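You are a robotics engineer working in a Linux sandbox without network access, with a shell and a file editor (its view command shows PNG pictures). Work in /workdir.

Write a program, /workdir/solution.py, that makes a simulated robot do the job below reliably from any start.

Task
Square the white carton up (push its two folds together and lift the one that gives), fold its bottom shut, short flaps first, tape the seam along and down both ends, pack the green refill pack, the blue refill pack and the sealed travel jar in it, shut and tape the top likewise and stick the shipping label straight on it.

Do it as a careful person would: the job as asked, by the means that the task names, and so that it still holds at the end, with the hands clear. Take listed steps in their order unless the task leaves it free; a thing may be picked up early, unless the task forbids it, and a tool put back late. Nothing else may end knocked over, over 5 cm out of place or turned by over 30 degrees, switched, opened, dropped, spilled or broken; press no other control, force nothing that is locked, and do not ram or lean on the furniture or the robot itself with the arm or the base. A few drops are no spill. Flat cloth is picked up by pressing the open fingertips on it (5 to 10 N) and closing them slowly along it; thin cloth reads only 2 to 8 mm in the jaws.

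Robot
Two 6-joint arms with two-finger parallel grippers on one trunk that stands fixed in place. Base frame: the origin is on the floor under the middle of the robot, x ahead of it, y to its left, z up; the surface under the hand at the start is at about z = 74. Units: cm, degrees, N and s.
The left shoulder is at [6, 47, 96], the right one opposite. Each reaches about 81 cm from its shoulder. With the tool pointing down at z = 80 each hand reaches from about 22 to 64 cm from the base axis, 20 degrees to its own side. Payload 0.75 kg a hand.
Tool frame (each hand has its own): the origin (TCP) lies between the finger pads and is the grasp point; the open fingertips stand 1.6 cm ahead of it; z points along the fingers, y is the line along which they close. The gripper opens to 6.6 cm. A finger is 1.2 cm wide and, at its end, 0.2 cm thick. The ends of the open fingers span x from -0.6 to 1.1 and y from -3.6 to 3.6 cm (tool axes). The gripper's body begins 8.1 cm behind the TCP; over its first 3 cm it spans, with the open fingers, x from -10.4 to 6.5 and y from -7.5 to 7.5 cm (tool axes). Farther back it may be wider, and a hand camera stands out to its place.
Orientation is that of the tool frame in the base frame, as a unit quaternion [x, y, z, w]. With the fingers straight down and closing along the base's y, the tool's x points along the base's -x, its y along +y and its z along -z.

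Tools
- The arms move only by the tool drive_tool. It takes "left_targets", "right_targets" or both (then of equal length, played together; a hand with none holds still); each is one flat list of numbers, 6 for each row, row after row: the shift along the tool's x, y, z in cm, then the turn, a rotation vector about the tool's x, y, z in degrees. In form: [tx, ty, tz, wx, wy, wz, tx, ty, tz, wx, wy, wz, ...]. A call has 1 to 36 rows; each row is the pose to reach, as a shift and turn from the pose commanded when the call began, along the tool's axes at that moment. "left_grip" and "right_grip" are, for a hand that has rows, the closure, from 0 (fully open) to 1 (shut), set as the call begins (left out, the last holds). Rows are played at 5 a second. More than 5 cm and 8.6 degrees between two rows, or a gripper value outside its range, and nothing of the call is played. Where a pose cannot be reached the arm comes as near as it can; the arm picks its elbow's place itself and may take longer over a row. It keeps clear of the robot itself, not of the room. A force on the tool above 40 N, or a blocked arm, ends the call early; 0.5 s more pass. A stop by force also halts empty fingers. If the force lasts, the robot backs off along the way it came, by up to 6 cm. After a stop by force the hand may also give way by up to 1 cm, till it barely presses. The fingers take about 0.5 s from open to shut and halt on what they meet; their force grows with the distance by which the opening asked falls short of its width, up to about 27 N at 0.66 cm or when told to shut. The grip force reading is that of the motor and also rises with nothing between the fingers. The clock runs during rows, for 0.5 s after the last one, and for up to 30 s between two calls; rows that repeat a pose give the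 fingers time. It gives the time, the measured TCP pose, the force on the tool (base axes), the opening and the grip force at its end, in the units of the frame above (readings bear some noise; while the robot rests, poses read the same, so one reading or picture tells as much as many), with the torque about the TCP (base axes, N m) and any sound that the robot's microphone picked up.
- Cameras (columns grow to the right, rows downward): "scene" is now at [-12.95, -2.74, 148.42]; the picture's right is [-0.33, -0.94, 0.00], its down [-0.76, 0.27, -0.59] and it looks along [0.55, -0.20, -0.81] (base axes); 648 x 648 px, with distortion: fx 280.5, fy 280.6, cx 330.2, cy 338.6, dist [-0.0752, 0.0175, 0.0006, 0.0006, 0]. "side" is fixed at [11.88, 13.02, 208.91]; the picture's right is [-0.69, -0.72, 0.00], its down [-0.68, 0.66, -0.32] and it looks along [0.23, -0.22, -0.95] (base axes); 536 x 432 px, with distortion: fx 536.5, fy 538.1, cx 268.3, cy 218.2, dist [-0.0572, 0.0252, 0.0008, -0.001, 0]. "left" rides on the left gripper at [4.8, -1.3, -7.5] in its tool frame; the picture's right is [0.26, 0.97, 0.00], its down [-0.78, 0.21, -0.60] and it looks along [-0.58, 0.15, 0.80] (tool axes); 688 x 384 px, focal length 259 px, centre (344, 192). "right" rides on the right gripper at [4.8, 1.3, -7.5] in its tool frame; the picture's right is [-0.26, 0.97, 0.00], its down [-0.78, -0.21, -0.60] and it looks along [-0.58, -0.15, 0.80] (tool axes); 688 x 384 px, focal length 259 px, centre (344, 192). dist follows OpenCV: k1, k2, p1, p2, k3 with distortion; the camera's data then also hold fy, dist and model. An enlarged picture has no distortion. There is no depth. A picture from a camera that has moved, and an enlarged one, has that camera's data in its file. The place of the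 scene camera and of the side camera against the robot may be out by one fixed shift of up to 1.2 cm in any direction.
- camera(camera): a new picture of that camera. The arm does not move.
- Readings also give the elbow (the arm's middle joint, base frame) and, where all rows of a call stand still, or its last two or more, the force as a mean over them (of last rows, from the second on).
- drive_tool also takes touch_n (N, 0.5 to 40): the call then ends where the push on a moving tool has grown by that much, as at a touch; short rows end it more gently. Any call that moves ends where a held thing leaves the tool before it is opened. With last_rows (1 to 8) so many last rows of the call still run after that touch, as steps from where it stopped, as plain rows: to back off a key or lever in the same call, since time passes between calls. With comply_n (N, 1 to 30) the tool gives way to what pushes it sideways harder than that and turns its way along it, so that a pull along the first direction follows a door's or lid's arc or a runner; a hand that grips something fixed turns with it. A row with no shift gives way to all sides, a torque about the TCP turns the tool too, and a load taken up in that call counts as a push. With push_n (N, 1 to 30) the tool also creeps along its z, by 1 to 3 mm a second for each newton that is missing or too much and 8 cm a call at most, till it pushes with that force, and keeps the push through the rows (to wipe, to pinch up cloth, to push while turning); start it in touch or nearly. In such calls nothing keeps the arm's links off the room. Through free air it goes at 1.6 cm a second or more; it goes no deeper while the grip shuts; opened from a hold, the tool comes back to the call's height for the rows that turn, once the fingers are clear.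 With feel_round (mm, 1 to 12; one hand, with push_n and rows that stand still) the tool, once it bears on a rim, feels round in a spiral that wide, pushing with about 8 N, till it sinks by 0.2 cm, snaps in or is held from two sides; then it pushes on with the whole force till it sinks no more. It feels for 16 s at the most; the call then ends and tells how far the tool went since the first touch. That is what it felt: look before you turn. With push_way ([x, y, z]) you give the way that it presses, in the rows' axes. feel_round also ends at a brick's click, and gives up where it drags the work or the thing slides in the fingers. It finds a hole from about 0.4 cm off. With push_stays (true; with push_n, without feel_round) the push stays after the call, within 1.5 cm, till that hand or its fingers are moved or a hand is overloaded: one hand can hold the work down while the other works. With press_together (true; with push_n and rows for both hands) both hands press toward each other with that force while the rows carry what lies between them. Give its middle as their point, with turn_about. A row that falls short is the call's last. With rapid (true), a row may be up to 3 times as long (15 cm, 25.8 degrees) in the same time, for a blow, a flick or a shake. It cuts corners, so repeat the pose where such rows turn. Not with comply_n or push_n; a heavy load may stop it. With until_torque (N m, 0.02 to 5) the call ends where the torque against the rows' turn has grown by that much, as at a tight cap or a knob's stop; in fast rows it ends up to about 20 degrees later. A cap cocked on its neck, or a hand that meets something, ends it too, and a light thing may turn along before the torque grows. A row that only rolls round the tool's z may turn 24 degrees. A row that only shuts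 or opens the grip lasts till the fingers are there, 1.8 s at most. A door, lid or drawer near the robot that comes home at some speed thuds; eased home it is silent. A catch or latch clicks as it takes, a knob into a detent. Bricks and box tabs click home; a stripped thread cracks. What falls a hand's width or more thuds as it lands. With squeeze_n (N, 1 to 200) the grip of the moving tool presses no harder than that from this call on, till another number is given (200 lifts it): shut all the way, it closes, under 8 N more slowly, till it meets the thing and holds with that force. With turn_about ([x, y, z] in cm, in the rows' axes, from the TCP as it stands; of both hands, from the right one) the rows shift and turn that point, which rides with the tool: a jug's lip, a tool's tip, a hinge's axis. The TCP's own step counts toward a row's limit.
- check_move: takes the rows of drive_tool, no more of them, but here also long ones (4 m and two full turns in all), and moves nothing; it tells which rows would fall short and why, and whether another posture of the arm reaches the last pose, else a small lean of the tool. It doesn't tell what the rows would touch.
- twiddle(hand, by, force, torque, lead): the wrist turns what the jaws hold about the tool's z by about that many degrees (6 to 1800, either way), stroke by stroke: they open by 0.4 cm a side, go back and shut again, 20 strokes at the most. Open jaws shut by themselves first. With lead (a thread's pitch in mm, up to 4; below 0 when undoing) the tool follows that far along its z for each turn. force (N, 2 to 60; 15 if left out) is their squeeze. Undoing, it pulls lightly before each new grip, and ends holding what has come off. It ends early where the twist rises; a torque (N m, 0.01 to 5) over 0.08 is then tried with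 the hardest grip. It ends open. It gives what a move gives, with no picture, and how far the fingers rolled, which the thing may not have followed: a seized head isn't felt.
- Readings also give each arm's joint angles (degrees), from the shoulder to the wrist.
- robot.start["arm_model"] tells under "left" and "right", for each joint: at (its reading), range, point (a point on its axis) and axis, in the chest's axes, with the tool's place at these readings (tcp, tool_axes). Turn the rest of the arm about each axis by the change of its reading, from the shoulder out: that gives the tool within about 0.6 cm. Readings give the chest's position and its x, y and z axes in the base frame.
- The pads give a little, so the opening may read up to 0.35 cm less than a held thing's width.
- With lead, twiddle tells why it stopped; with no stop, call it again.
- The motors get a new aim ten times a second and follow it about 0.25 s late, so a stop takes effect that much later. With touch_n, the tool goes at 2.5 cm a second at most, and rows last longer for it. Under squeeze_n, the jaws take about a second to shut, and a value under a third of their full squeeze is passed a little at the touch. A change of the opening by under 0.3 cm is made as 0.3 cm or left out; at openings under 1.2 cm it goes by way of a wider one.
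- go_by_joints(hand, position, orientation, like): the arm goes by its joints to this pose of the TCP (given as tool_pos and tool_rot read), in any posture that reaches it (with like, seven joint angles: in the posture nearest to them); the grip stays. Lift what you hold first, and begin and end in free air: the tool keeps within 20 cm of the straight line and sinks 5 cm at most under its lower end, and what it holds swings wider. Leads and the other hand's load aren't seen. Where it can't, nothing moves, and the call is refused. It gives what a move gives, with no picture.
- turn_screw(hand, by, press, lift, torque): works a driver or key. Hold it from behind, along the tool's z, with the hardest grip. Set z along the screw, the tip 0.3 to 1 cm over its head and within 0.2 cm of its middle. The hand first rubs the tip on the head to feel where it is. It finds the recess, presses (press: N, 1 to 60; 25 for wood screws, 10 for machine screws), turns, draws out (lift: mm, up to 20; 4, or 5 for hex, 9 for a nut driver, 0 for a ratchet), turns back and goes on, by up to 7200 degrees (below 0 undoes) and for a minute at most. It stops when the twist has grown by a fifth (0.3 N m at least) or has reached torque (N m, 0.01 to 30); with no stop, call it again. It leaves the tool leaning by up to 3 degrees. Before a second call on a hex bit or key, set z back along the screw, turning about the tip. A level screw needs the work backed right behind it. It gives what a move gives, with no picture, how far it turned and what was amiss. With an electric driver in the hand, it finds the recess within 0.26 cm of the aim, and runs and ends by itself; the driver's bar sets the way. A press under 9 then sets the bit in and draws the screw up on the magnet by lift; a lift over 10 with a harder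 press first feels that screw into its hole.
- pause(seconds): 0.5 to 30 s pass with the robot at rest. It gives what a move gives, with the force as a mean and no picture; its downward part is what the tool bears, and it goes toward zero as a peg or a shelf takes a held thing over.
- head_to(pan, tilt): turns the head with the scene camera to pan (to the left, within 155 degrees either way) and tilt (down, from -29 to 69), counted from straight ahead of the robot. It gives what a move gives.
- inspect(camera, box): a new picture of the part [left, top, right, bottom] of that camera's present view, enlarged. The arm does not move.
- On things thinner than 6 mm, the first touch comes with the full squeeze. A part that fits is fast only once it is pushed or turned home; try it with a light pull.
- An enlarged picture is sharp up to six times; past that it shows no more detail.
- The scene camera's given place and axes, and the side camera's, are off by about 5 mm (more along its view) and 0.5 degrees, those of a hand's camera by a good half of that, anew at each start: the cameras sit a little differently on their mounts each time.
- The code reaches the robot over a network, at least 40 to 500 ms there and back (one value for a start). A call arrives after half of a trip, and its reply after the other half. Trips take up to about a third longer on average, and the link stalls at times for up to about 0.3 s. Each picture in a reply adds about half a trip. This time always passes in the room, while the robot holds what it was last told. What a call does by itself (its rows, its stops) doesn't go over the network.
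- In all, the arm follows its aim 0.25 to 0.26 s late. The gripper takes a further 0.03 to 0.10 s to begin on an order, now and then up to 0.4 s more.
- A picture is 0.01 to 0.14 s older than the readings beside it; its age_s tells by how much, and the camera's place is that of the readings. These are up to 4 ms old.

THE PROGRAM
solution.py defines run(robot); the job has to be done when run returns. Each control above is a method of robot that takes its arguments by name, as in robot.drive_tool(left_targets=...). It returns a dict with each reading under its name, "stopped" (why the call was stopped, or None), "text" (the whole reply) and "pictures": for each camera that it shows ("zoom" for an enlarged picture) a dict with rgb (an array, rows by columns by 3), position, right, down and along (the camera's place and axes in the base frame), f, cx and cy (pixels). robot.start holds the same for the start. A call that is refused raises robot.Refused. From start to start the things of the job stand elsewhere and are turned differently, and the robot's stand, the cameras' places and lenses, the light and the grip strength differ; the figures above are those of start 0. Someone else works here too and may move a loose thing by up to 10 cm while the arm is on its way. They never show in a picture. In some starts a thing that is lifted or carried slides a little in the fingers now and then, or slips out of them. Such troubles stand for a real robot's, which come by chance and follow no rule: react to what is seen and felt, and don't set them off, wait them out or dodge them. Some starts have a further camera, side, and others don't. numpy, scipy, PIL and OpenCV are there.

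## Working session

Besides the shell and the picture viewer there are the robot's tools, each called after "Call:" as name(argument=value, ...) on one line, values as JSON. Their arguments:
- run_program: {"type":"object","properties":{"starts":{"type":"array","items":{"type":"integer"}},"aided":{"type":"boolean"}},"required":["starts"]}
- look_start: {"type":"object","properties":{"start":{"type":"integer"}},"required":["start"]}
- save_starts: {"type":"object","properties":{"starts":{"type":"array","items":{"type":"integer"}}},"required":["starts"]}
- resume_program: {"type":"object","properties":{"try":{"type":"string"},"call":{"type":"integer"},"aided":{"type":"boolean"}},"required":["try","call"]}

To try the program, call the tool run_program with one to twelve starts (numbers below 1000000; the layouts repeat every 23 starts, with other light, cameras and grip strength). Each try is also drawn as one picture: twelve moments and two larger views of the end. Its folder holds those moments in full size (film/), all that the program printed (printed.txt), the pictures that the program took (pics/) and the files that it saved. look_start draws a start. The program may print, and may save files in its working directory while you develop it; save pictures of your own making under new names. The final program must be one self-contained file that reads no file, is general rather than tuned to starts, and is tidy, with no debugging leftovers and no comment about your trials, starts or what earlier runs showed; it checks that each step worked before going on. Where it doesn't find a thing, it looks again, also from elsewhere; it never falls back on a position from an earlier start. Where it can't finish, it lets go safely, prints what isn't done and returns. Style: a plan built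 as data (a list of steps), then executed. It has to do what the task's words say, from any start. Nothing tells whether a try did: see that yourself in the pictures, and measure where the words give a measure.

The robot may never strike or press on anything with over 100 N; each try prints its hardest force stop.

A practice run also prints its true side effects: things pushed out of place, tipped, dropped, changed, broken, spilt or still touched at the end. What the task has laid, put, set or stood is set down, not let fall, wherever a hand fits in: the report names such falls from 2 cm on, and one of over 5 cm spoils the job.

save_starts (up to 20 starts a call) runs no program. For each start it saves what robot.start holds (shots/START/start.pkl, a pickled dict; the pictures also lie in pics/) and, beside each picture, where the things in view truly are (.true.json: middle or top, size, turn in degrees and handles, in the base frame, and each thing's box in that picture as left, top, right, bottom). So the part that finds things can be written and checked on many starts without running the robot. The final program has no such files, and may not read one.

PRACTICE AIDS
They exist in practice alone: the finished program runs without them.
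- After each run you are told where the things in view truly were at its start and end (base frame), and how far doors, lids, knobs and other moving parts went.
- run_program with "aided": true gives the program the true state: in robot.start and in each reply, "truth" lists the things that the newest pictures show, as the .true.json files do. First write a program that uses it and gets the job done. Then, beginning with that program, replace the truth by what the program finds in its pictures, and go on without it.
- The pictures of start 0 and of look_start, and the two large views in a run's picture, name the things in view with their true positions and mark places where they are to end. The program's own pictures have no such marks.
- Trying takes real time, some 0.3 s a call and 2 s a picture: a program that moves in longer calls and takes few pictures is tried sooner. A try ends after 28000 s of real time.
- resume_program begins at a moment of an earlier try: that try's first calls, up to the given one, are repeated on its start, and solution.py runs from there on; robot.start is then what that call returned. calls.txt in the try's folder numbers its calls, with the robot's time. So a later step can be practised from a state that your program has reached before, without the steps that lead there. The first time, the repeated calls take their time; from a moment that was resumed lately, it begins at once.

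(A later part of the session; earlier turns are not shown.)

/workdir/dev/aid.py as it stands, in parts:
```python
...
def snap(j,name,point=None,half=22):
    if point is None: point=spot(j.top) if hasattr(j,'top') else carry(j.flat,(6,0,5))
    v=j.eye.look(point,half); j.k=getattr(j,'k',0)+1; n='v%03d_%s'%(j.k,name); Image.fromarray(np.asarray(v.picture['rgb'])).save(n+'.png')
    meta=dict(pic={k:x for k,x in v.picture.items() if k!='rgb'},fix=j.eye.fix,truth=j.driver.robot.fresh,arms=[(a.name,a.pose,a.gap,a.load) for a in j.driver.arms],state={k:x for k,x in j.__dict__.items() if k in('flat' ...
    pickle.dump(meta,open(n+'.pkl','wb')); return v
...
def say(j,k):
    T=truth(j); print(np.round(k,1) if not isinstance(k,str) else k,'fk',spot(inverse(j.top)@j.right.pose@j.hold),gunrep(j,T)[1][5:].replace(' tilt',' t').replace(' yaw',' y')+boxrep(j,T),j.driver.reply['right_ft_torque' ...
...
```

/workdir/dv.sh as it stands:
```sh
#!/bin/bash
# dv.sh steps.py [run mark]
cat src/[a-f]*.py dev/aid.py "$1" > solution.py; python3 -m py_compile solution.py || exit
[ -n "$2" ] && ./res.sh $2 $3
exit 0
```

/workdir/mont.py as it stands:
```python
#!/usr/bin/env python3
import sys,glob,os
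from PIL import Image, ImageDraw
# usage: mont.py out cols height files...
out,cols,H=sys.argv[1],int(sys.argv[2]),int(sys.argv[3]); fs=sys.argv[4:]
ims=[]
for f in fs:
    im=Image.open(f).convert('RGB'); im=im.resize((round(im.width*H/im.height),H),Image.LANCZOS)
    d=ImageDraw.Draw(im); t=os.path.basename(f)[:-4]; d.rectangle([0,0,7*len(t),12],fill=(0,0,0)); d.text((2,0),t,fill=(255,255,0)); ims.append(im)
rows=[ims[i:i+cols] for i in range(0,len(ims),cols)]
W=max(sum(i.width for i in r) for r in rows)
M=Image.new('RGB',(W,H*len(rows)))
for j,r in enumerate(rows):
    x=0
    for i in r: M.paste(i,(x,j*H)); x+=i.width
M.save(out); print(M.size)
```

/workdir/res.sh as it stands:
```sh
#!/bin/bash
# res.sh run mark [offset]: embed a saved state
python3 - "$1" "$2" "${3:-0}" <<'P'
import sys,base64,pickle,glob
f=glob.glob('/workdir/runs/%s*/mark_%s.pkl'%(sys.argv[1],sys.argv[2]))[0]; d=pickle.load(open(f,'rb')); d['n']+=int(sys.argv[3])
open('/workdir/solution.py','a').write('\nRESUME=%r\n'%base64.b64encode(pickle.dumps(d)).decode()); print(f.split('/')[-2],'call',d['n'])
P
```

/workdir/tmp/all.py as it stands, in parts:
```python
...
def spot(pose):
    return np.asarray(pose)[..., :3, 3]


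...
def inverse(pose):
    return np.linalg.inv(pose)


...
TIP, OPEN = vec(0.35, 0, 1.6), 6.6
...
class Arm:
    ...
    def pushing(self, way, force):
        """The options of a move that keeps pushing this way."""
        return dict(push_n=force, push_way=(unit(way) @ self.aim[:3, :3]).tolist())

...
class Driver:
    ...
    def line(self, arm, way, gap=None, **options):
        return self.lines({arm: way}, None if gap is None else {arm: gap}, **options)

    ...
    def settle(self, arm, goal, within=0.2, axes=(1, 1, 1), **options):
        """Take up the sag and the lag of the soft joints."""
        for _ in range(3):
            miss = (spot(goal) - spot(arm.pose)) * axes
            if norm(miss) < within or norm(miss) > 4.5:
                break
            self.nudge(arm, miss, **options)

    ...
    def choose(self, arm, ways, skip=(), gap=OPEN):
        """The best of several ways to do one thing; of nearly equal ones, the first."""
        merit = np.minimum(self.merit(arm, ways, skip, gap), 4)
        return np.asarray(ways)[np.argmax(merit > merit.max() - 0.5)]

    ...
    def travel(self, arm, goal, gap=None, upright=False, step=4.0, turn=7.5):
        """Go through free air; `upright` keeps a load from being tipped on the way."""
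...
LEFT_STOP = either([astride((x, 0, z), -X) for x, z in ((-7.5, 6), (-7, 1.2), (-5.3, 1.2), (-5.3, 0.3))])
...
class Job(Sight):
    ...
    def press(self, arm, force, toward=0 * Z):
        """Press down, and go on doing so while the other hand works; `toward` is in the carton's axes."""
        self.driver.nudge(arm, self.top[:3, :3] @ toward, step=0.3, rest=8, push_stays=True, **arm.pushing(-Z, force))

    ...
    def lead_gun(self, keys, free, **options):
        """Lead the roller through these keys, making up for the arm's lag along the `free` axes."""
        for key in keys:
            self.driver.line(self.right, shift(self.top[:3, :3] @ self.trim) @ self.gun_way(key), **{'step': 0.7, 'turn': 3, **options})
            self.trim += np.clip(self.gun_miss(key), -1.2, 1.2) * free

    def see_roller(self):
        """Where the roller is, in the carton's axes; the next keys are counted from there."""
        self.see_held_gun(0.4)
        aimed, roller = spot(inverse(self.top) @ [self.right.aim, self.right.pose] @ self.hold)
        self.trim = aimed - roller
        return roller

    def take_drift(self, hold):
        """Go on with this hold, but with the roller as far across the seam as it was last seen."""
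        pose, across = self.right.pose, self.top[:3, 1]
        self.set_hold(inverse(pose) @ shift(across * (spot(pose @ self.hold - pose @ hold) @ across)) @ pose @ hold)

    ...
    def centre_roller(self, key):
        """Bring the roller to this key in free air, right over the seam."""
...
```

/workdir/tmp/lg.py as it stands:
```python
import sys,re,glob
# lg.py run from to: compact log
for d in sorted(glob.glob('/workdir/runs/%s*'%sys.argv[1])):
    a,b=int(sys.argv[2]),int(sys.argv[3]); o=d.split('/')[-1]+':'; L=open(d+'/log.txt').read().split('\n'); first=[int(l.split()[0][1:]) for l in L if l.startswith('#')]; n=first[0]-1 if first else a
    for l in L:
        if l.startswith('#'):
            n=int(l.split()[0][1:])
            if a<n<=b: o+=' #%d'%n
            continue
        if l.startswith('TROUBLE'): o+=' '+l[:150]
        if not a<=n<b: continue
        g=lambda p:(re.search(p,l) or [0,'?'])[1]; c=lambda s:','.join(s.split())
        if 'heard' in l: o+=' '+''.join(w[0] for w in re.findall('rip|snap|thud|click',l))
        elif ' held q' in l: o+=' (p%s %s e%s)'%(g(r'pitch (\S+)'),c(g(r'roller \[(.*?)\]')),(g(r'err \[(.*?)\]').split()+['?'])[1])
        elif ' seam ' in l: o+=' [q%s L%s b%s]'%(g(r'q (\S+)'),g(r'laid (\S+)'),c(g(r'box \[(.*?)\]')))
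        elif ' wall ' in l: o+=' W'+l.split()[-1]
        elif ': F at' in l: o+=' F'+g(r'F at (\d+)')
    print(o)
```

```bash
cd /workdir; cat > dev/e60.py <<'E'
exec(open('/dev/null').read()) if 0 else None
def wall(j):
    driver,left,right=j.driver,j.left,j.right
    stop = driver.choose(left, j.top @ LEFT_STOP, ['carton'])
    driver.travel(left, stop[0], OPEN)
    driver.settle(left, stop[0], 0.3)
    driver.line(left, left.lag @ stop[1:], step=0.8)
    j.press(left, 12, 0.5 * X)
    j.take_drift(j.unloaded)
    j.trim *= Y
    j.lead_gun([(11.3, 1.5, 38), (12.7, 1.7, 45)], Y)
    j.see_roller()
    j.lead_gun([(14.2, 0.5, 65),(14.5,-0.5,85)], X + Y + Z)
    j.centre_roller((14.3, -1.2, 85))
    j.say('centred')
    j.lead_gun([(13.3, -1.2, 85), (12.5, -1.2, 85)], Y + Z); j.say('near')
    driver.line(right, right.aim, rest=8, **right.pushing(-j.top[:3, 0], 8)); j.say('push')
    j.see_roller()
    for z, lean in (-1.5, 85), (-2.5, 85), (-3.5,85), (-4.5, 85), (-5.5, 85), (-5.5, 72), (-5.5, 60), (-5.5, 52), (-5.5, 47), (-5.5, 42), (-5.5, 37):
        j.trim[0] = spot(inverse(j.top) @ right.aim @ j.hold)[0] - 13
        driver.heard = ''
        j.lead_gun([(13, z, lean)], Y + Z, step=0.5, rest=2, **right.pushing(-j.top[:3, 0], 8)); j.say((z,lean))
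        if 'snap' in driver.heard and lean < 55:
            break
    j.trim *= Y + Z
    j.lead_gun([(16, -5.5, 45), (20, -2, 35)], Y)
STEPS=[('x',)]*11+[('wall',)]
LOUD=()
E
sed -i 1d dev/e60.py; ./dv.sh dev/e60.py 138_start1082 11
```

```text
138_start1082 call 289
```

Call:
resume_program(try="138_start1082", call=289, aided=true)

```text
start 1082: the program ran to its end; ended at 719 s after 68 calls; force stops 0; side effects: order box left is still touched; order box front bottom is still touched; order gun is still touched; picture: runs/139_start1082/film.png
truly, at the start (base frame, cm): white carton middle [45.0, -17.5, 74.2], turned -90.0 degrees; refill pack middle [32.4, 14.5, 76.0], turned -110.0 degrees; white carton inside top [39.5, -17.5, 81.8], turned -90.0 degrees; refill pack middle [44.6, 3.4, 76.0], turned 100.0 degrees; sealed travel jar middle [43.1, 25.8, 79.1], turned 75.0 degrees; shipping label middle [55.0, 9.0, 81.5], turned -90.0 degrees; white carton left bottom flap middle [35.5, -14.0, 74.8], turned to 0.0 degrees (shut 90.0, open 0.0); white carton front bottom flap middle [35.1, -17.5, 74.2], turned to 0.0 degrees (shut 90.0, open 0.0); label feeder middle [57.6, 9.0, 77.7], turned -90.0 degrees; white carton left wall middle [45.0, -14.0, 74.8], turned to 2.0 degrees (shut 90.0, open 0.0); white carton back bottom flap middle [35.1, -32.5, 75.1], turned to 0.0 degrees (shut 90.0, open 0.0); white carton back wall middle [45.0, -32.5, 75.1], turned to 178.0 degrees (shut 90.0, open 0.0); white carton left top flap middle [54.5, -14.0, 74.8], turned to 0.0 degrees (shut 90.0, open 0.0); white carton front top flap middle [54.9, -17.5, 74.2], turned to 0.0 degrees (shut 90.0, open 0.0); white carton back top flap middle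 [54.9, -32.5, 75.1], turned to 0.0 degrees (shut 90.0, open 0.0)
truly, at the end (base frame, cm): white carton middle [26.3, -13.4, 87.6], turned -92.0 degrees; refill pack middle [47.5, 37.9, 76.0], turned 0.0 degrees; white carton inside top [34.0, -13.7, 93.1], turned -92.0 degrees; refill pack middle [32.6, 37.8, 76.0], turned 0.0 degrees; sealed travel jar middle [59.6, 38.2, 79.1], turned 76.0 degrees; shipping label middle [55.0, 9.0, 81.5], turned -90.0 degrees; white carton left bottom flap middle [34.0, -6.5, 92.6], turned to 100.8 degrees (shut 90.0, open 0.0); white carton left wall middle [34.3, -2.8, 87.6], turned to 87.4 degrees (shut 90.0, open 0.0); white carton front bottom flap middle [30.1, -13.5, 93.7], turned to 90.6 degrees (shut 90.0, open 0.0); white carton back bottom flap middle [37.8, -14.4, 93.7], turned to 90.0 degrees (shut 90.0, open 0.0); blue tape gun middle [32.5, -36.0, 107.3], turned 93.0 degrees; white carton back wall middle [41.7, -14.5, 87.6], turned to 92.6 degrees (shut 90.0, open 0.0); white carton left top flap middle [34.3, -2.8, 78.1], turned to -0.0 degrees (shut 90.0, open 0.0); white carton right bottom flap middle [33.9, -21.5, 92.3], turned to 104.7 degrees (shut 90.0, open 0.0); white carton front top flap middle [26.1, -13.4, 77.8], turned to -3.4 degrees (shut 90.0, open 0.0); white carton back top flap middle [41.5, -14.5, 77.8], turned to 2.8 degrees (shut 90.0, open 0.0)
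truly, parts that move: white carton left bottom flap turns from 90 (shut) to 0 (open) degrees: 0 at the start, 0 to 172 on the way, 100.8 at the end; white carton front bottom flap turns from 90 (shut) to 0 (open) degrees: 0 at the start, 0 to 90.6 on the way, 90.6 at the end; white carton left wall turns from 90 (shut) to 0 (open) degrees: 2 at the start, 2 to 135 on the way, 87.4 at the end; white carton back bottom flap turns from 90 (shut) to 0 (open) degrees: 0 at the start, -7.6 to 90.8 on the way, 90 at the end; white carton back wall turns from 90 (shut) to 0 (open) degrees: 178 at the start, 45 to 178 on the way, 92.6 at the end; white carton left top flap turns from 90 (shut) to 0 (open) degrees: 0 at the start, 0 to 0 on the way, -0 at the end; white carton front top flap turns from 90 (shut) to 0 (open) degrees: 0 at the start, -3.6 to 3.8 on the way, -3.4 at the end; white carton back top flap turns from 90 (shut) to 0 (open) degrees: 0 at the start, -2.5 to 2.9 on the way, 2.8 at the end
 roller [14.  -0.7 -0.7] lean 85 t 1.0 y -1.6 || box [ 1.   1.2 -0. ] y-4 t0 bbf=90 fbf=90 -0.82
   [316 drive_tool]  ['heard: rip']
   [317 drive_tool]  ['heard: rip']
near fk [13.4  0.4 -1.3] [-23.9   3.7   0.1] pitch -18 off 15.0 1.7 | roller [14.1  0.  13.6] lean 102 t -0.0 y -1.4 || box [ 0.8  1.6 -0. ] y-2 t0 bbf=90 fbf=90 -0.68
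push fk [13.4  0.5 -1.4] [-23.9   3.7   0.2] pitch -18 off 15.0 1.7 | roller [14.1  0.  13.5] lean 102 t -0.1 y -1.4 || box [ 0.8  1.6 -0. ] y-2 t0 bbf=90 fbf=90 -0.78
   v50 held q 0.88 err [ -0.1   0.7 -16.4] grip [-23.9   3.7   0.2] pitch -18 off 15.0 1.7 | roller [14.1  0.  13.5] lean 102 tilt -0.1 yaw -1.4
   [326 drive_tool]  ['heard: rip']
[-1.5 85. ] fk [13.9  0.5 -2. ] [-23.9   3.5  -0.2] pitch 18 off -6.6 -2.2 | roller [13.7 -0.3 -1.7] lean 83 t 2.0 y 0.9 || box [ 0.8  1.6 -0. ] y-2 t0 bbf=90 fbf=90 -1.59
[-2.5 85. ] fk [13.9  0.5 -2. ] [-23.9   3.5  -0.3] pitch 18 off -6.4 -2.0 | roller [13.7 -0.3 -1.6] lean 83 t 2.9 y 1.5 || box [ 0.8  1.7 -0. ] y-2 t0 bbf=90 fbf=90 -0.86
[-3.5 85. ] fk [13.9 -0.1 -3.4] [-23.9   3.6  -0.2] pitch 17 off -5.9 -1.7 | roller [13.6 -0.8 -2.9] lean 84 t 2.9 y 1.6 || box [ 0.8  1.7 -0. ] y-2 t0 bbf=90 fbf=90 -0.66
[-4.5 85. ] fk [13.8 -0.1 -4.4] [-23.9   3.5  -0.2] pitch 17 off -6.2 -2.5 | roller [13.6 -0.7 -3.9] lean 84 t 1.9 y 2.1 || box [ 0.8  1.7 -0. ] y-2 t0 bbf=90 fbf=90 -0.62
[-5.5 85. ] fk [13.8  0.  -5.5] [-23.9   3.5  -0.2] pitch 17 off -6.3 -2.2 | roller [13.6 -0.6 -5.1] lean 84 t 1.9 y 2.1 || box [ 0.7  1.8 -0. ] y-2 t0 bbf=90 fbf=90 -0.57
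[-5.5 72. ] fk [14.  -0.4 -5.7] [-23.9   3.6  -0.2] pitch 18 off -6.1 -2.0 | roller [13.6 -1.2 -5.3] lean 71 t 2.0 y 0.5 || box [ 0.7  1.8 -0. ] y-2 t0 bbf=90 fbf=90 -0.84
[-5.5 60. ] fk [14.  -0.5 -5.9] [-23.9   3.6  -0.2] pitch 17 off -6.0 -2.5 | roller [13.6 -1.2 -5.6] lean 59 t 1.1 y 0.4 || box [ 0.7  1.8 -0. ] y-2 t0 bbf=90 fbf=90 -1.46
[-5.5 52. ] fk [14.  -0.5 -5.8] [-23.8   3.6  -0.2] pitch 17 off -6.8 -3.0 | roller [13.9 -1.2 -5.6] lean 49 t -0.1 y 0.1 || box [ 0.7  1.8 -0. ] y-2 t0 bbf=90 fbf=90 -1.65
[-5.5 47. ] fk [14.  -0.1 -5.7] [-23.9   3.7  -0.2] pitch 18 off -6.1 -2.2 | roller [13.7 -0.9 -5.5] lean 45 t 0.2 y -0.8 || box [ 0.7  1.8 -0. ] y-2 t0 bbf=90 fbf=90 -1.55
   [353 drive_tool]  ['heard: snap']
[-5.5 42. ] fk [14.2 -0.2 -5.4] [-23.9   3.6  -0.2] pitch 17 off -6.7 -3.0 | roller [14.  -1.  -5.4] lean 40 t -1.0 y 0.0 || box [ 0.7  1.8 -0. ] y-2 t0 bbf=90 fbf=90 -1.5
#12 wall done: call 357 t=719 cpu 5 margin 0.8 rss 329
```

```bash
cd /workdir; head -8 runs/139_start1082/log.txt | cut -c1-200; for s in 1081 1082 1085 1087 1088 1093 1096; do grep -h ' seam \| taped ' runs/138_start$s/log.txt | tail -3 | cut -c1-150; echo; done; ls runs/139_start1082/*.png; python3 mont.py tmp/m.png 3 450 runs/139_start1082/v04[789]_held.png
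```

```text
   v47 held q 0.86 err [-0.1  0.4  0.2] grip [-23.9   3.8  -0.2] pitch 18 off 2.7 1.0 | roller [12.2  0.   1.1] lean 47 tilt 0.0 yaw 0.0
   v48 held q 0.87 err [ 0.3  0.6 -0.5] grip [-24.    3.6  -0.2] pitch 18 off -2.4 -0.5 | roller [14.8 -0.2 -3.4] lean 79 tilt -1.2 yaw -0.4
   v49 held q 0.86 err [ 0.   0.6 -0.4] grip [-24.    3.6  -0.2] pitch 18 off -2.5 -0.5 | roller [14.  -0.7 -0.7] lean 85 tilt 1.0 yaw -1.6
centred fk [14.  -0.2 -1.1] [-24.    3.6  -0.2] pitch 18 off -2.5 -0.5 | roller [14.  -0.7 -0.7] lean 85 t 1.0 y -1.6 || box [ 1.   1.2 -0. ] y-4 t0 bbf=90 fbf=90 -0.82
   [316 drive_tool]  ['heard: rip']
   [317 drive_tool]  ['heard: rip']
near fk [13.4  0.4 -1.3] [-23.9   3.7   0.1] pitch -18 off 15.0 1.7 | roller [14.1  0.  13.6] lean 102 t -0.0 y -1.4 || box [ 0.8  1.6 -0. ] y-2 t0 bbf=90 fbf=90 -0.68
push fk [13.4  0.5 -1.4] [-23.9   3.7   0.2] pitch -18 off 15.0 1.7 | roller [14.1  0.  13.5] lean 102 t -0.1 y -1.4 || box [ 0.8  1.6 -0. ] y-2 t0 bbf=90 fbf=90 -0.78
   v59 taped (31.7 -11.8 93.7 y-91) q 0.74 10.5 
   v60 seam (31.6 -11.9 93.7 y-90) q 0.64 laid 10.5 
TROUBLE 13 check_tape [] Trouble('the tape does not run along the seam and down both ends') [('check_tape', 1878)] call 344

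   v52 taped (32.6 -12.7 93.7 y-92) q 0.71 10.5 
   v53 seam (32.6 -12.6 93.7 y-92) q 0.67 laid 10.5 
TROUBLE 13 check_tape [] Trouble('the tape does not run along the seam and down both ends') [('check_tape', 1878)] call 334

   v48 taped (31.2 -13.1 93.7 y-98) q 0.76 10.5 
   v49 seam (31.2 -13.1 93.7 y-97) q 0.68 laid 10.5 
TROUBLE 13 check_tape [] Trouble('the tape does not run along the seam and down both ends') [('check_tape', 1878)] call 310

   v52 taped (34.7 -13.2 93.7 y-100) q 0.74 10.5 
   v53 seam (34.7 -13.2 93.7 y-100) q 0.66 laid 10.5 
TROUBLE 13 check_tape [] Trouble('the tape does not run along the seam and down both ends') [('check_tape', 1878)] call 327

   v53 taped (33.3 -13.9 93.7 y-104) q 0.79 10.5 
   v54 seam (33.3 -13.8 93.7 y-104) q 0.73 laid 10.5 
TROUBLE 13 check_tape [] Trouble('the tape does not run along the seam and down both ends') [('check_tape', 1878)] call 323

   v60 taped (35.9 -11.1 93.7 y-112) q 0.68 10.5 
   v61 seam (36.0 -11.1 93.7 y-112) q 0.59 laid 10.5 
TROUBLE 13 check_tape [] Trouble('the tape does not run along the seam and down both ends') [('check_tape', 1878)] call 341

   v53 taped (29.1 -13.0 93.7 y-92) q 0.78 10.5 
   v54 seam (29.1 -13.1 93.7 y-92) q 0.74 laid 10.5 
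TROUBLE 13 check_tape [] Trouble('the tape does not run along the seam and down both ends') [('check_tape', 1878)] call 322

runs/139_start1082/film.png
runs/139_start1082/v047_held.png
runs/139_start1082/v048_held.png
runs/139_start1082/v049_held.png
runs/139_start1082/v050_held.png
(1350, 450)
```

View /workdir/tmp/m.png

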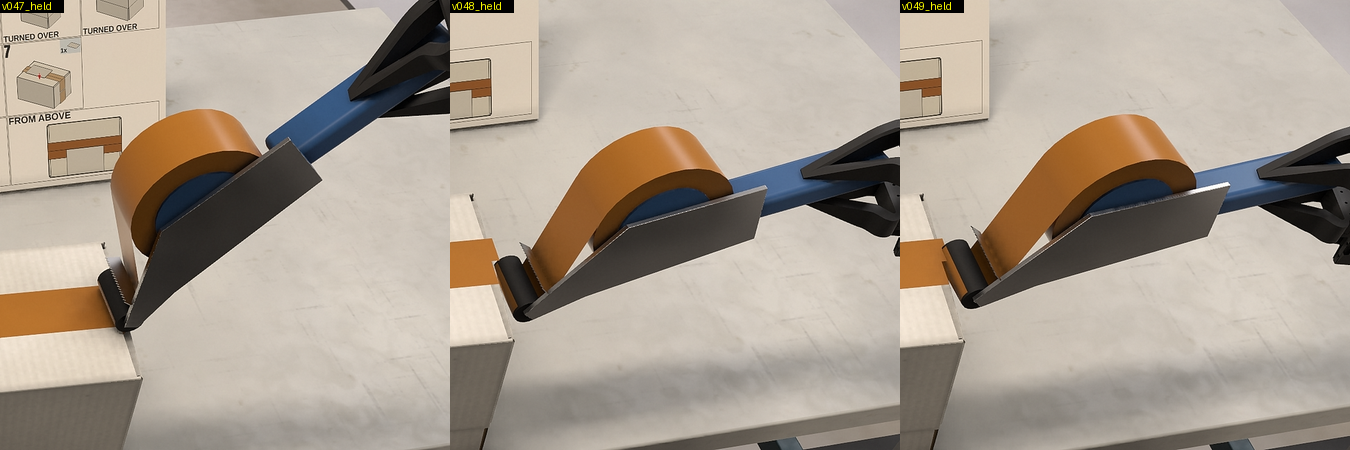

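```bash
cd /workdir; for s in 1081 1082 1085 1087 1088 1093 1096; do sed -n '/#10 /,/#11 /p' runs/138_start$s/log.txt | grep ' seam ' | tail -3 | cut -c1-150; echo; done; python3 tmp/lg.py 138_start1097 8 14 | cut -c1-220; cat src/d_fit.py
```

```text
   v47 seam (32.3 -12.9 93.7 y-94) q 0.62 laid 8.5  || box [ 0.1 -0.4 -0. ] y1 t2 bbf=91 fbf=91
   v51 seam (32.4 -12.9 93.7 y-94) q 0.61 laid 8.5  || box [ 0.1 -0.4  0.1] y1 t2 bbf=91 fbf=91
   v53 seam (31.8 -12.7 93.7 y-91) q 0.58 laid 9.5  || box [ 0.  -0.2 -0.3] y1 t1 bbf=91 fbf=91

   v41 seam (32.1 -13.1 93.7 y-89) q 0.58 laid 1.5  || box [ 0.4 -0.2 -0. ] y0 t1 bbf=90 fbf=90
   v43 seam (32.2 -13.1 93.7 y-89) q 0.58 laid 6.5  || box [ 0.4 -0.2 -0. ] y0 t0 bbf=90 fbf=90
   v45 seam (32.2 -13.3 93.7 y-89) q 0.63 laid 9.5  || box [ 0.4 -0.2  0. ] y1 t1 bbf=90 fbf=90

   v37 seam (29.4 -13.1 93.7 y-91) q 0.63 laid 1.5  || box [-0.  -0.1 -0. ] y0 t0 bbf=91 fbf=90
   v39 seam (29.4 -13.1 93.7 y-91) q 0.57 laid 7.5  || box [-0.  -0.1 -0. ] y0 t0 bbf=91 fbf=90
   v41 seam (29.4 -13.2 93.7 y-91) q 0.59 laid 9.5  || box [-0.  -0.1  0. ] y0 t1 bbf=91 fbf=90

   v41 seam (32.3 -13.0 93.7 y-92) q 0.58 laid 0.5  || box [-0.1  0.4 -0. ] y-0 t0 bbf=91 fbf=91
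   v43 seam (32.2 -13.0 93.7 y-92) q 0.61 laid 6.5  || box [-0.1  0.5 -0. ] y0 t0 bbf=91 fbf=91
   v45 seam (32.2 -13.1 93.7 y-92) q 0.61 laid 9.5  || box [-0.2  0.5  0.1] y0 t0 bbf=90 fbf=91

   v40 seam (30.6 -13.2 93.7 y-94) q 0.63 laid 1.5  || box [ 0.1 -0.1 -0. ] y-0 t0 bbf=90 fbf=90
   v42 seam (30.6 -13.2 93.7 y-94) q 0.68 laid 7.5  || box [ 0.1 -0.1 -0. ] y-0 t0 bbf=90 fbf=90
   v44 seam (30.6 -13.4 93.7 y-94) q 0.73 laid 9.5  || box [ 0.1 -0.2  0. ] y0 t1 bbf=90 fbf=90

   v49 seam (29.5 -13.6 93.7 y-94) q 0.53 laid -1.5  || box [ 0.1  0.2 -0. ] y-0 t0 bbf=91 fbf=91
   v51 seam (29.4 -13.6 93.7 y-93) q 0.53 laid 4.5  || box [ 0.1  0.2 -0. ] y-1 t0 bbf=90 fbf=91
   v53 seam (29.4 -13.7 93.7 y-94) q 0.53 laid 9.5  || box [0.  0.2 0.1] y-0 t0 bbf=90 fbf=91

   v43 seam (28.8 -13.4 93.7 y-88) q 0.63 laid 0.5  || box [ 0.1 -0.1 -0. ] y0 t0 bbf=91 fbf=91
   v45 seam (28.8 -13.4 93.7 y-88) q 0.66 laid 6.5  || box [ 0.  -0.1 -0. ] y0 t0 bbf=91 fbf=91
   v47 seam (28.9 -13.6 93.7 y-88) q 0.67 laid 9.5  || box [ 0.1 -0.2  0.1] y0 t1 bbf=90 fbf=91

138_start1097: (p10 20.2,6.,3.8 e0.4) (p9 -15.1,-0.1,-3.1 e0.5) (p9 -14.1,-0.2,-5.6 e0.4) #9 (p9 -12.3,-0.8,-6. e0.5) r (p9 -12.,-0.3,-5.2 e0.5) (p8 -11.9,-0.6,-4.8 e0.1) r (p9 -11.8,-0.,-1.9 e0.2) r r (p8 -10.1,0.9,1.3 
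# ---------------------------------------------------------------- fitting models to a picture
# A model is an array of probes (x, y, z, tangent x, y, z, kind, weight). Each says what should show at
# its place: an edge along the tangent, or a colour.

EDGE, BUSY, GREEN, BLUE, YELLOW, TAN, DARK, LIGHT, MASKED = 0, *range(8, 16)
BLURS = (1.0, 0.35, 0.11)


def probes(points, kind, weight=1.0, tangents=0.0):
    rows = np.zeros(np.shape(points)[:-1] + (8,))
    rows[..., :3], rows[..., 3:6], rows[..., 6], rows[..., 7] = points, tangents, kind, weight
    return rows


def stroke(a, b, count, weight=1.0):
    a, b = np.asarray(a, float)[..., None, :], np.asarray(b, float)[..., None, :]
    return probes(a + (b - a) * ((np.arange(count) + 0.5) / count)[:, None], EDGE, weight, unit(b - a))


def outline(points, weight=1.0):
    points = np.asarray(points, float)
    return np.concatenate([stroke(a, b, 1 + int(norm(b - a) / 0.8), weight)
                           for a, b in zip(points, np.roll(points, -1, 0))])


def ring(x, y, z, radius, kind, weight=1.0, arc=(0, 360)):
    angles = np.linspace(*arc, 4 + int(radius * abs(arc[1] - arc[0]) / 50), endpoint=False)
    spokes = np.stack([cos(angles), sin(angles), 0 * angles], -1)
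    return probes(vec(x, y, z) + radius * spokes, kind, weight, np.cross(Z, spokes))


def patch(xs, ys, z, kind, weight=1.0):
    return probes(np.array(list(product(xs, ys, [z])), float), kind, weight)


def rectangle(x, y, z):
    return [(x, y, z), (-x, y, z), (-x, -y, z), (x, -y, z)]


def posed(poses, model):
    """The model's probes at each of these poses."""
    moved = carry(poses, model[..., :3])
    return np.concatenate([moved, model[..., 3:6] @ np.swapaxes(poses[..., :3, :3], -1, -2),
                           np.broadcast_to(model[..., 6:], moved.shape[:-1] + (2,))], -1)


def levels(params, z):
    """Level poses at height z from rows that begin with x, y and yaw."""
    poses = spin(Z, params[..., 2])
    poses[..., :2, 3], poses[..., 2, 3] = params[..., :2], z
    return poses


class Features:
    """Maps of a picture's edges and colours, without the arms, at three degrees of blur."""

    def __init__(self, view, point, balls, white):
        self.view, scale = view, view.scale(point)
        rgb = cv2.GaussianBlur(view.rgb, (0, 0), 1.0)
        hue, colour, value = cv2.split(cv2.cvtColor(np.float32(rgb / white), cv2.COLOR_RGB2HSV))
        arms = np.zeros(value.shape, np.uint8)
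        for ball in balls[(balls[:, :3] - view.eye) @ view.axes[:, 2] > balls[:, 3] + 1]:
            cv2.circle(arms, np.int32(view.pixel(ball[:3])).tolist(), int((ball[3] + 1.2) * view.scale(ball[:3])), 1, -1)
        arms = cv2.dilate(arms & (value < 0.55) & (colour < 0.35), np.ones((7, 7), np.uint8))

        def tinted(low, high, least):
            return (hue > low) & (hue < high) & (colour > least) & (value > 0.15)

        edges = self.edges(rgb) * (1 - arms)
        colours = np.float32([tinted(80, 165, 0.3), tinted(190, 240, 0.33), tinted(38, 62, 0.45), tinted(8, 38, 0.38),
                              value < 0.6, (value > 0.85) & (colour < 0.2)]) * (1 - arms)
        self.maps = []
        for blur in BLURS:
            sigma = max(blur * scale, 1.0)
            maps = [self.blurred(edge, sigma) * sigma * 2.5 for edge in (*edges, edges.max(0))]
            maps += [self.blurred(layer, sigma * 0.6) for layer in (*colours, np.float32(arms))]
            maps = np.uint8(np.clip(maps, 0, 1) * 255)
            maps[:, [0, -1]] = maps[:, :, [0, -1]] = 0
            maps[MASKED, [0, -1]] = maps[MASKED, :, [0, -1]] = 255
            self.maps.append(maps)

    @staticmethod
    def blurred(image, sigma):
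        if sigma < 3:
            return cv2.GaussianBlur(image, (0, 0), sigma)
        small = cv2.resize(image, None, fx=1 / 3, fy=1 / 3, interpolation=cv2.INTER_AREA)
        return cv2.resize(cv2.GaussianBlur(small, (0, 0), sigma / 3), image.shape[::-1])

    @staticmethod
    def edges(rgb):
        """Thin edges, sorted into eight directions."""
        mix = np.float32([[0.33, 0.34, 0.33], [0.25, 0, -0.25], [-0.15, 0.3, -0.15]])
        logs = np.log(rgb + 25) @ mix.T
        across, down = cv2.Sobel(logs, -1, 1, 0) / 8, cv2.Sobel(logs, -1, 0, 1) / 8
        strongest = np.hypot(across, down).argmax(2)[..., None]
        across, down = (np.take_along_axis(slope, strongest, 2)[..., 0] for slope in (across, down))
        strength = np.hypot(across, down) + 1e-9
        rows, columns = np.indices(strength.shape, np.float32)
        crest = np.all([strength >= cv2.remap(strength, columns + k * across / strength, rows + k * down / strength,
                                              cv2.INTER_LINEAR) for k in (-1, 1)], 0)
        weight = crest * np.clip((strength / np.median(strength) - 2) / 3, 0, 1)
        angle = atan(across, -down)
        return np.float32([weight * np.maximum(cos(2 * (angle - 22.5 * k)), 0) ** 3 for k in range(8)])

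    def values(self, model, blur=2, kind=None):
        pixels = self.view.pixel(model[..., :3])
        if kind is None:
            way = self.view.pixel(model[..., :3] + 0.2 * model[..., 3:6]) - pixels
            kind = np.where(model[..., 6] == EDGE, np.rint(atan(way[..., 1], way[..., 0]) / 22.5) % 8, model[..., 6])
        maps = self.maps[blur]
        pixels = np.clip(np.rint(pixels), 0, vec(*maps.shape[:0:-1]) - 1).astype(int)
        return maps[np.asarray(kind, int), pixels[..., 1], pixels[..., 0]] / 255

    def score(self, model, blur):
        return (self.values(model, blur) * model[..., 7]).sum(-1)

    def quality(self, model):
        """The share of the model that the picture bears out, of all that the arms leave in view."""
        weight = np.maximum(model[:, 7], 0)
        return self.score(model, 2) / max(weight @ (1 - self.values(model, 2, MASKED)), 0.4 * weight.sum())

    def fit(self, model, start, spread, steps):
        """The parameters, within start +- spread, at which model(parameters) fits best.

        `steps` are the changes that move the model by about 1 cm; the first three are searched together.
        """
        rng = np.random.default_rng(0)
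        start, spread, steps = (np.asarray(v, float) for v in (start, spread, steps))

        def ranked(cloud, blur):
            cloud = np.clip(cloud, start - spread, start + spread)
            scores = np.concatenate([self.score(model(part), blur) for part in np.array_split(cloud, 1 + len(cloud) // 250)])
            return cloud[np.argsort(-scores)]

        def refined(best, stages):
            for blur, width in stages:
                if width > 0.3:
                    for k in range(3, len(start)):
                        scan = np.linspace(-1, 1, 3 + int(8 * spread[k] / steps[k])) * spread[k] + start[k] - best[k]
                        best = ranked(best + np.outer(scan, np.eye(len(start))[k]), blur)[0]
                jumps = rng.normal(size=(120, len(start))) * (rng.random((120, len(start))) < max(0.5, 2.5 / len(start)))
                best = ranked(best + jumps * steps * width * (np.arange(120) > 0)[:, None], blur)[0]
            return best

        count = int(np.clip(np.prod(1 + 1.5 * spread[:3] / steps[:3]), 100, 30000))
        cloud = start + spread * rng.uniform(-1, 1, (count, len(start))) * (np.arange(len(start)) < 3)
        cloud, seeds = ranked(cloud, 0), [start]
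        while len(seeds) < 7 and len(cloud):
            seeds.append(cloud[0])
            cloud = cloud[norm((cloud - cloud[0]) / steps) > 2.5]
        rough = [refined(seed, ((0, 0.6), (1, 0.5), (1, 0.25), (2, 0.15))) for seed in seeds]
        return refined(ranked(np.array(rough), 2)[0], ((1, 0.31), (2, 0.15), (2, 0.08), (2, 0.05)))
```

```bash
cd /workdir; python3 - <<'E'
s=open('dev/e60.py').read()
s=s.replace("    driver.travel(left, stop[0], OPEN)\n","    j.say('begin')\n    driver.travel(left, stop[0], OPEN)\n")
s=s.replace("    driver.line(left, left.lag @ stop[1:], step=0.8)\n","    lag=left.lag\n    for p in stop[1:]: driver.line(left, lag @ p, step=0.8); j.say('stop')\n    snap(j,'stop')\n")
s=s.replace("    j.take_drift(j.unloaded)\n","    j.say('pressed'); snap(j,'pressed')\n    j.take_drift(j.unloaded)\n")
s=s.replace("    j.see_roller()\n    j.lead_gun([(14.2","    j.say('off'); return\n    j.lead_gun([(14.2")
s=s.replace("LOUD=()","LOUD=('wall',)")
open('dev/e61.py','w').write(s)
E
./dv.sh dev/e61.py 138_start1082 11
```

```text
138_start1082 call 289
```

Call:
resume_program(try="138_start1082", call=289, aided=true)

```text
start 1082: the program ran to its end; ended at 665 s after 25 calls; force stops 0; side effects: order box left is still touched; order box front bottom is still touched; order gun is still touched; picture: runs/140_start1082/film.png
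truly, at the start (base frame, cm): white carton middle [45.0, -17.5, 74.2], turned -90.0 degrees; refill pack middle [32.4, 14.5, 76.0], turned -110.0 degrees; white carton inside top [39.5, -17.5, 81.8], turned -90.0 degrees; refill pack middle [44.6, 3.4, 76.0], turned 100.0 degrees; sealed travel jar middle [43.1, 25.8, 79.1], turned 75.0 degrees; shipping label middle [55.0, 9.0, 81.5], turned -90.0 degrees; white carton left bottom flap middle [35.5, -14.0, 74.8], turned to 0.0 degrees (shut 90.0, open 0.0); white carton front bottom flap middle [35.1, -17.5, 74.2], turned to 0.0 degrees (shut 90.0, open 0.0); label feeder middle [57.6, 9.0, 77.7], turned -90.0 degrees; white carton left wall middle [45.0, -14.0, 74.8], turned to 2.0 degrees (shut 90.0, open 0.0); white carton back bottom flap middle [35.1, -32.5, 75.1], turned to 0.0 degrees (shut 90.0, open 0.0); white carton back wall middle [45.0, -32.5, 75.1], turned to 178.0 degrees (shut 90.0, open 0.0); white carton left top flap middle [54.5, -14.0, 74.8], turned to 0.0 degrees (shut 90.0, open 0.0); white carton front top flap middle [54.9, -17.5, 74.2], turned to 0.0 degrees (shut 90.0, open 0.0); white carton back top flap middle [54.9, -32.5, 75.1], turned to 0.0 degrees (shut 90.0, open 0.0)
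truly, at the end (base frame, cm): white carton middle [25.8, -13.4, 87.6], turned -94.0 degrees; refill pack middle [47.5, 37.9, 76.0], turned 0.0 degrees; white carton inside top [33.5, -13.9, 93.1], turned -94.0 degrees; refill pack middle [32.6, 37.8, 76.0], turned 0.0 degrees; sealed travel jar middle [59.6, 38.2, 79.1], turned 76.0 degrees; shipping label middle [55.0, 9.0, 81.5], turned -90.0 degrees; white carton left bottom flap middle [33.8, -6.8, 92.6], turned to 100.8 degrees (shut 90.0, open 0.0); white carton left wall middle [34.2, -3.0, 87.6], turned to 87.4 degrees (shut 90.0, open 0.0); white carton front bottom flap middle [29.7, -13.6, 93.7], turned to 90.6 degrees (shut 90.0, open 0.0); white carton back bottom flap middle [37.3, -14.8, 93.7], turned to 90.4 degrees (shut 90.0, open 0.0); blue tape gun middle [32.5, -31.7, 108.3], turned 91.0 degrees; white carton left top flap middle [34.2, -3.0, 78.1], turned to -0.0 degrees (shut 90.0, open 0.0); white carton right bottom flap middle [33.1, -21.7, 92.3], turned to 104.7 degrees (shut 90.0, open 0.0); white carton front top flap middle [25.7, -13.3, 77.8], turned to -1.8 degrees (shut 90.0, open 0.0); white carton right wall middle [32.7, -25.4, 87.6], turned to 87.4 degrees (shut 90.0, open 0.0); white carton right top flap middle [32.7, -25.4, 78.1], turned to -0.0 degrees (shut 90.0, open 0.0)
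truly, parts that move: white carton left bottom flap turns from 90 (shut) to 0 (open) degrees: 0 at the start, 0 to 100.9 on the way, 100.8 at the end; white carton front bottom flap turns from 90 (shut) to 0 (open) degrees: 0 at the start, 0 to 90.6 on the way, 90.6 at the end; white carton left wall turns from 90 (shut) to 0 (open) degrees: 2 at the start, 2 to 87.4 on the way, 87.4 at the end; white carton back bottom flap turns from 90 (shut) to 0 (open) degrees: 0 at the start, 0 to 90.5 on the way, 90.4 at the end; white carton back wall turns from 90 (shut) to 0 (open) degrees: 178 at the start, 92.6 to 178 on the way, 92.6 at the end; white carton left top flap turns from 90 (shut) to 0 (open) degrees: 0 at the start, 0 to 0 on the way, -0 at the end; white carton front top flap turns from 90 (shut) to 0 (open) degrees: 0 at the start, -1.8 to 1.6 on the way, -1.8 at the end; white carton back top flap turns from 90 (shut) to 0 (open) degrees: 0 at the start, 0 to 0 on the way, 0 at the end
begin fk [10.1  0.3  1.3] [-23.9   3.9  -0.2] pitch 20 off 6.5 1.7 | roller [10.2  0.1  1.3] lean 36 t 0.9 y 2.4 || box [ 0.4 -0.2  0. ] y1 t1 bbf=90 fbf=90 1.72
     [292] l tip [-10.8   0.1   0.3] err [-0.2  0.1 -4.5] F [ 8.5  5.  -3.1] w 6.6 
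     [294] l tip [-10.5   0.1   5.2] err [-0.1  0.1 -1.2] F [-2.5 -0.9 -5.6] w 6.6 
     [295] l tip [-10.4   0.1   5.2] err [ 0.1  0.2 -0.8] F [15.  10.3  4.2] w 6.6 
     [296] l tip [-10.6  -0.    4.5] err [ 0.   0.1 -1.1] F [17.1 11.6  2.9] w 6.6 
     [297] l tip [-10.1   0.    1.6] err [0.  0.2 0.6] F [2.6 0.3 4.8] w 6.6 
stop fk [10.4  0.4  1.2] [-23.8   3.8  -0.2] pitch 19 off 6.3 1.0 | roller [10.6  0.2  1.3] lean 36 t 0.9 y 3.2 || box [ 0.8  1.  -0. ] y-4 t0 bbf=90 fbf=90 1.7
     [300] l tip [-8.6 -0.1  1.1] err [-0.2  0.   0. ] F [-13.7  -8.7  -3.7] w 6.6 
stop fk [10.4  0.4  1.2] [-23.8   3.8  -0.2] pitch 20 off 6.3 1.7 | roller [10.6  0.1  1.3] lean 36 t 0.9 y 2.4 || box [ 0.8  1.  -0. ] y-4 t0 bbf=90 fbf=90 1.69
     [303] l tip [-8.4  0.   0.6] err [-0.   0.2  0.5] F [1.2 0.2 4.2] w 6.6 
stop fk [10.4  0.4  1.2] [-23.8   3.8  -0.2] pitch 20 off 6.3 1.7 | roller [10.6  0.1  1.3] lean 36 t 0.9 y 2.4 || box [ 0.8  1.  -0. ] y-4 t0 bbf=90 fbf=90 1.7
     [307] l tip [-7.8  0.3 -1.3] err [0.1 0.5 0.4] F [ 0.7  2.9 15.5] w 6.6 
pressed fk [10.4  0.4  1.2] [-23.8   3.8  -0.2] pitch 19 off 6.4 2.9 | roller [10.6  0.3  1.3] lean 36 t 2.0 y 1.3 || box [ 0.9  1.1 -0. ] y-5 t0 bbf=90 fbf=90 1.68
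     [311] r tip [22.2 -0.3 20.5] err [ 0.1 -0.3 -0.7] F [-0.5  0.5  3.4] w 2.2 
     [312] r tip [25.9 -0.  19.1] err [ 0.1 -0.3 -0.8] F [-1.7  2.   1.6] w 2.2 
off fk [13.  -0.2  0.6] [-23.9   3.8  -0.2] pitch 18 off 2.7 1.0 | roller [12.1  0.   1.2] lean 47 t 0.0 y 0.1 || box [ 1.   1.2 -0. ] y-5 t0 bbf=90 fbf=90 -0.26
#12 wall done: call 314 t=664 cpu 1 margin 0.8 rss 105
```

```bash
cd /workdir; python3 mont.py tmp/m.png 2 600 runs/140*/v*_stop.png runs/140*/v*_pressed.png
```

```text
(1200, 600)
```

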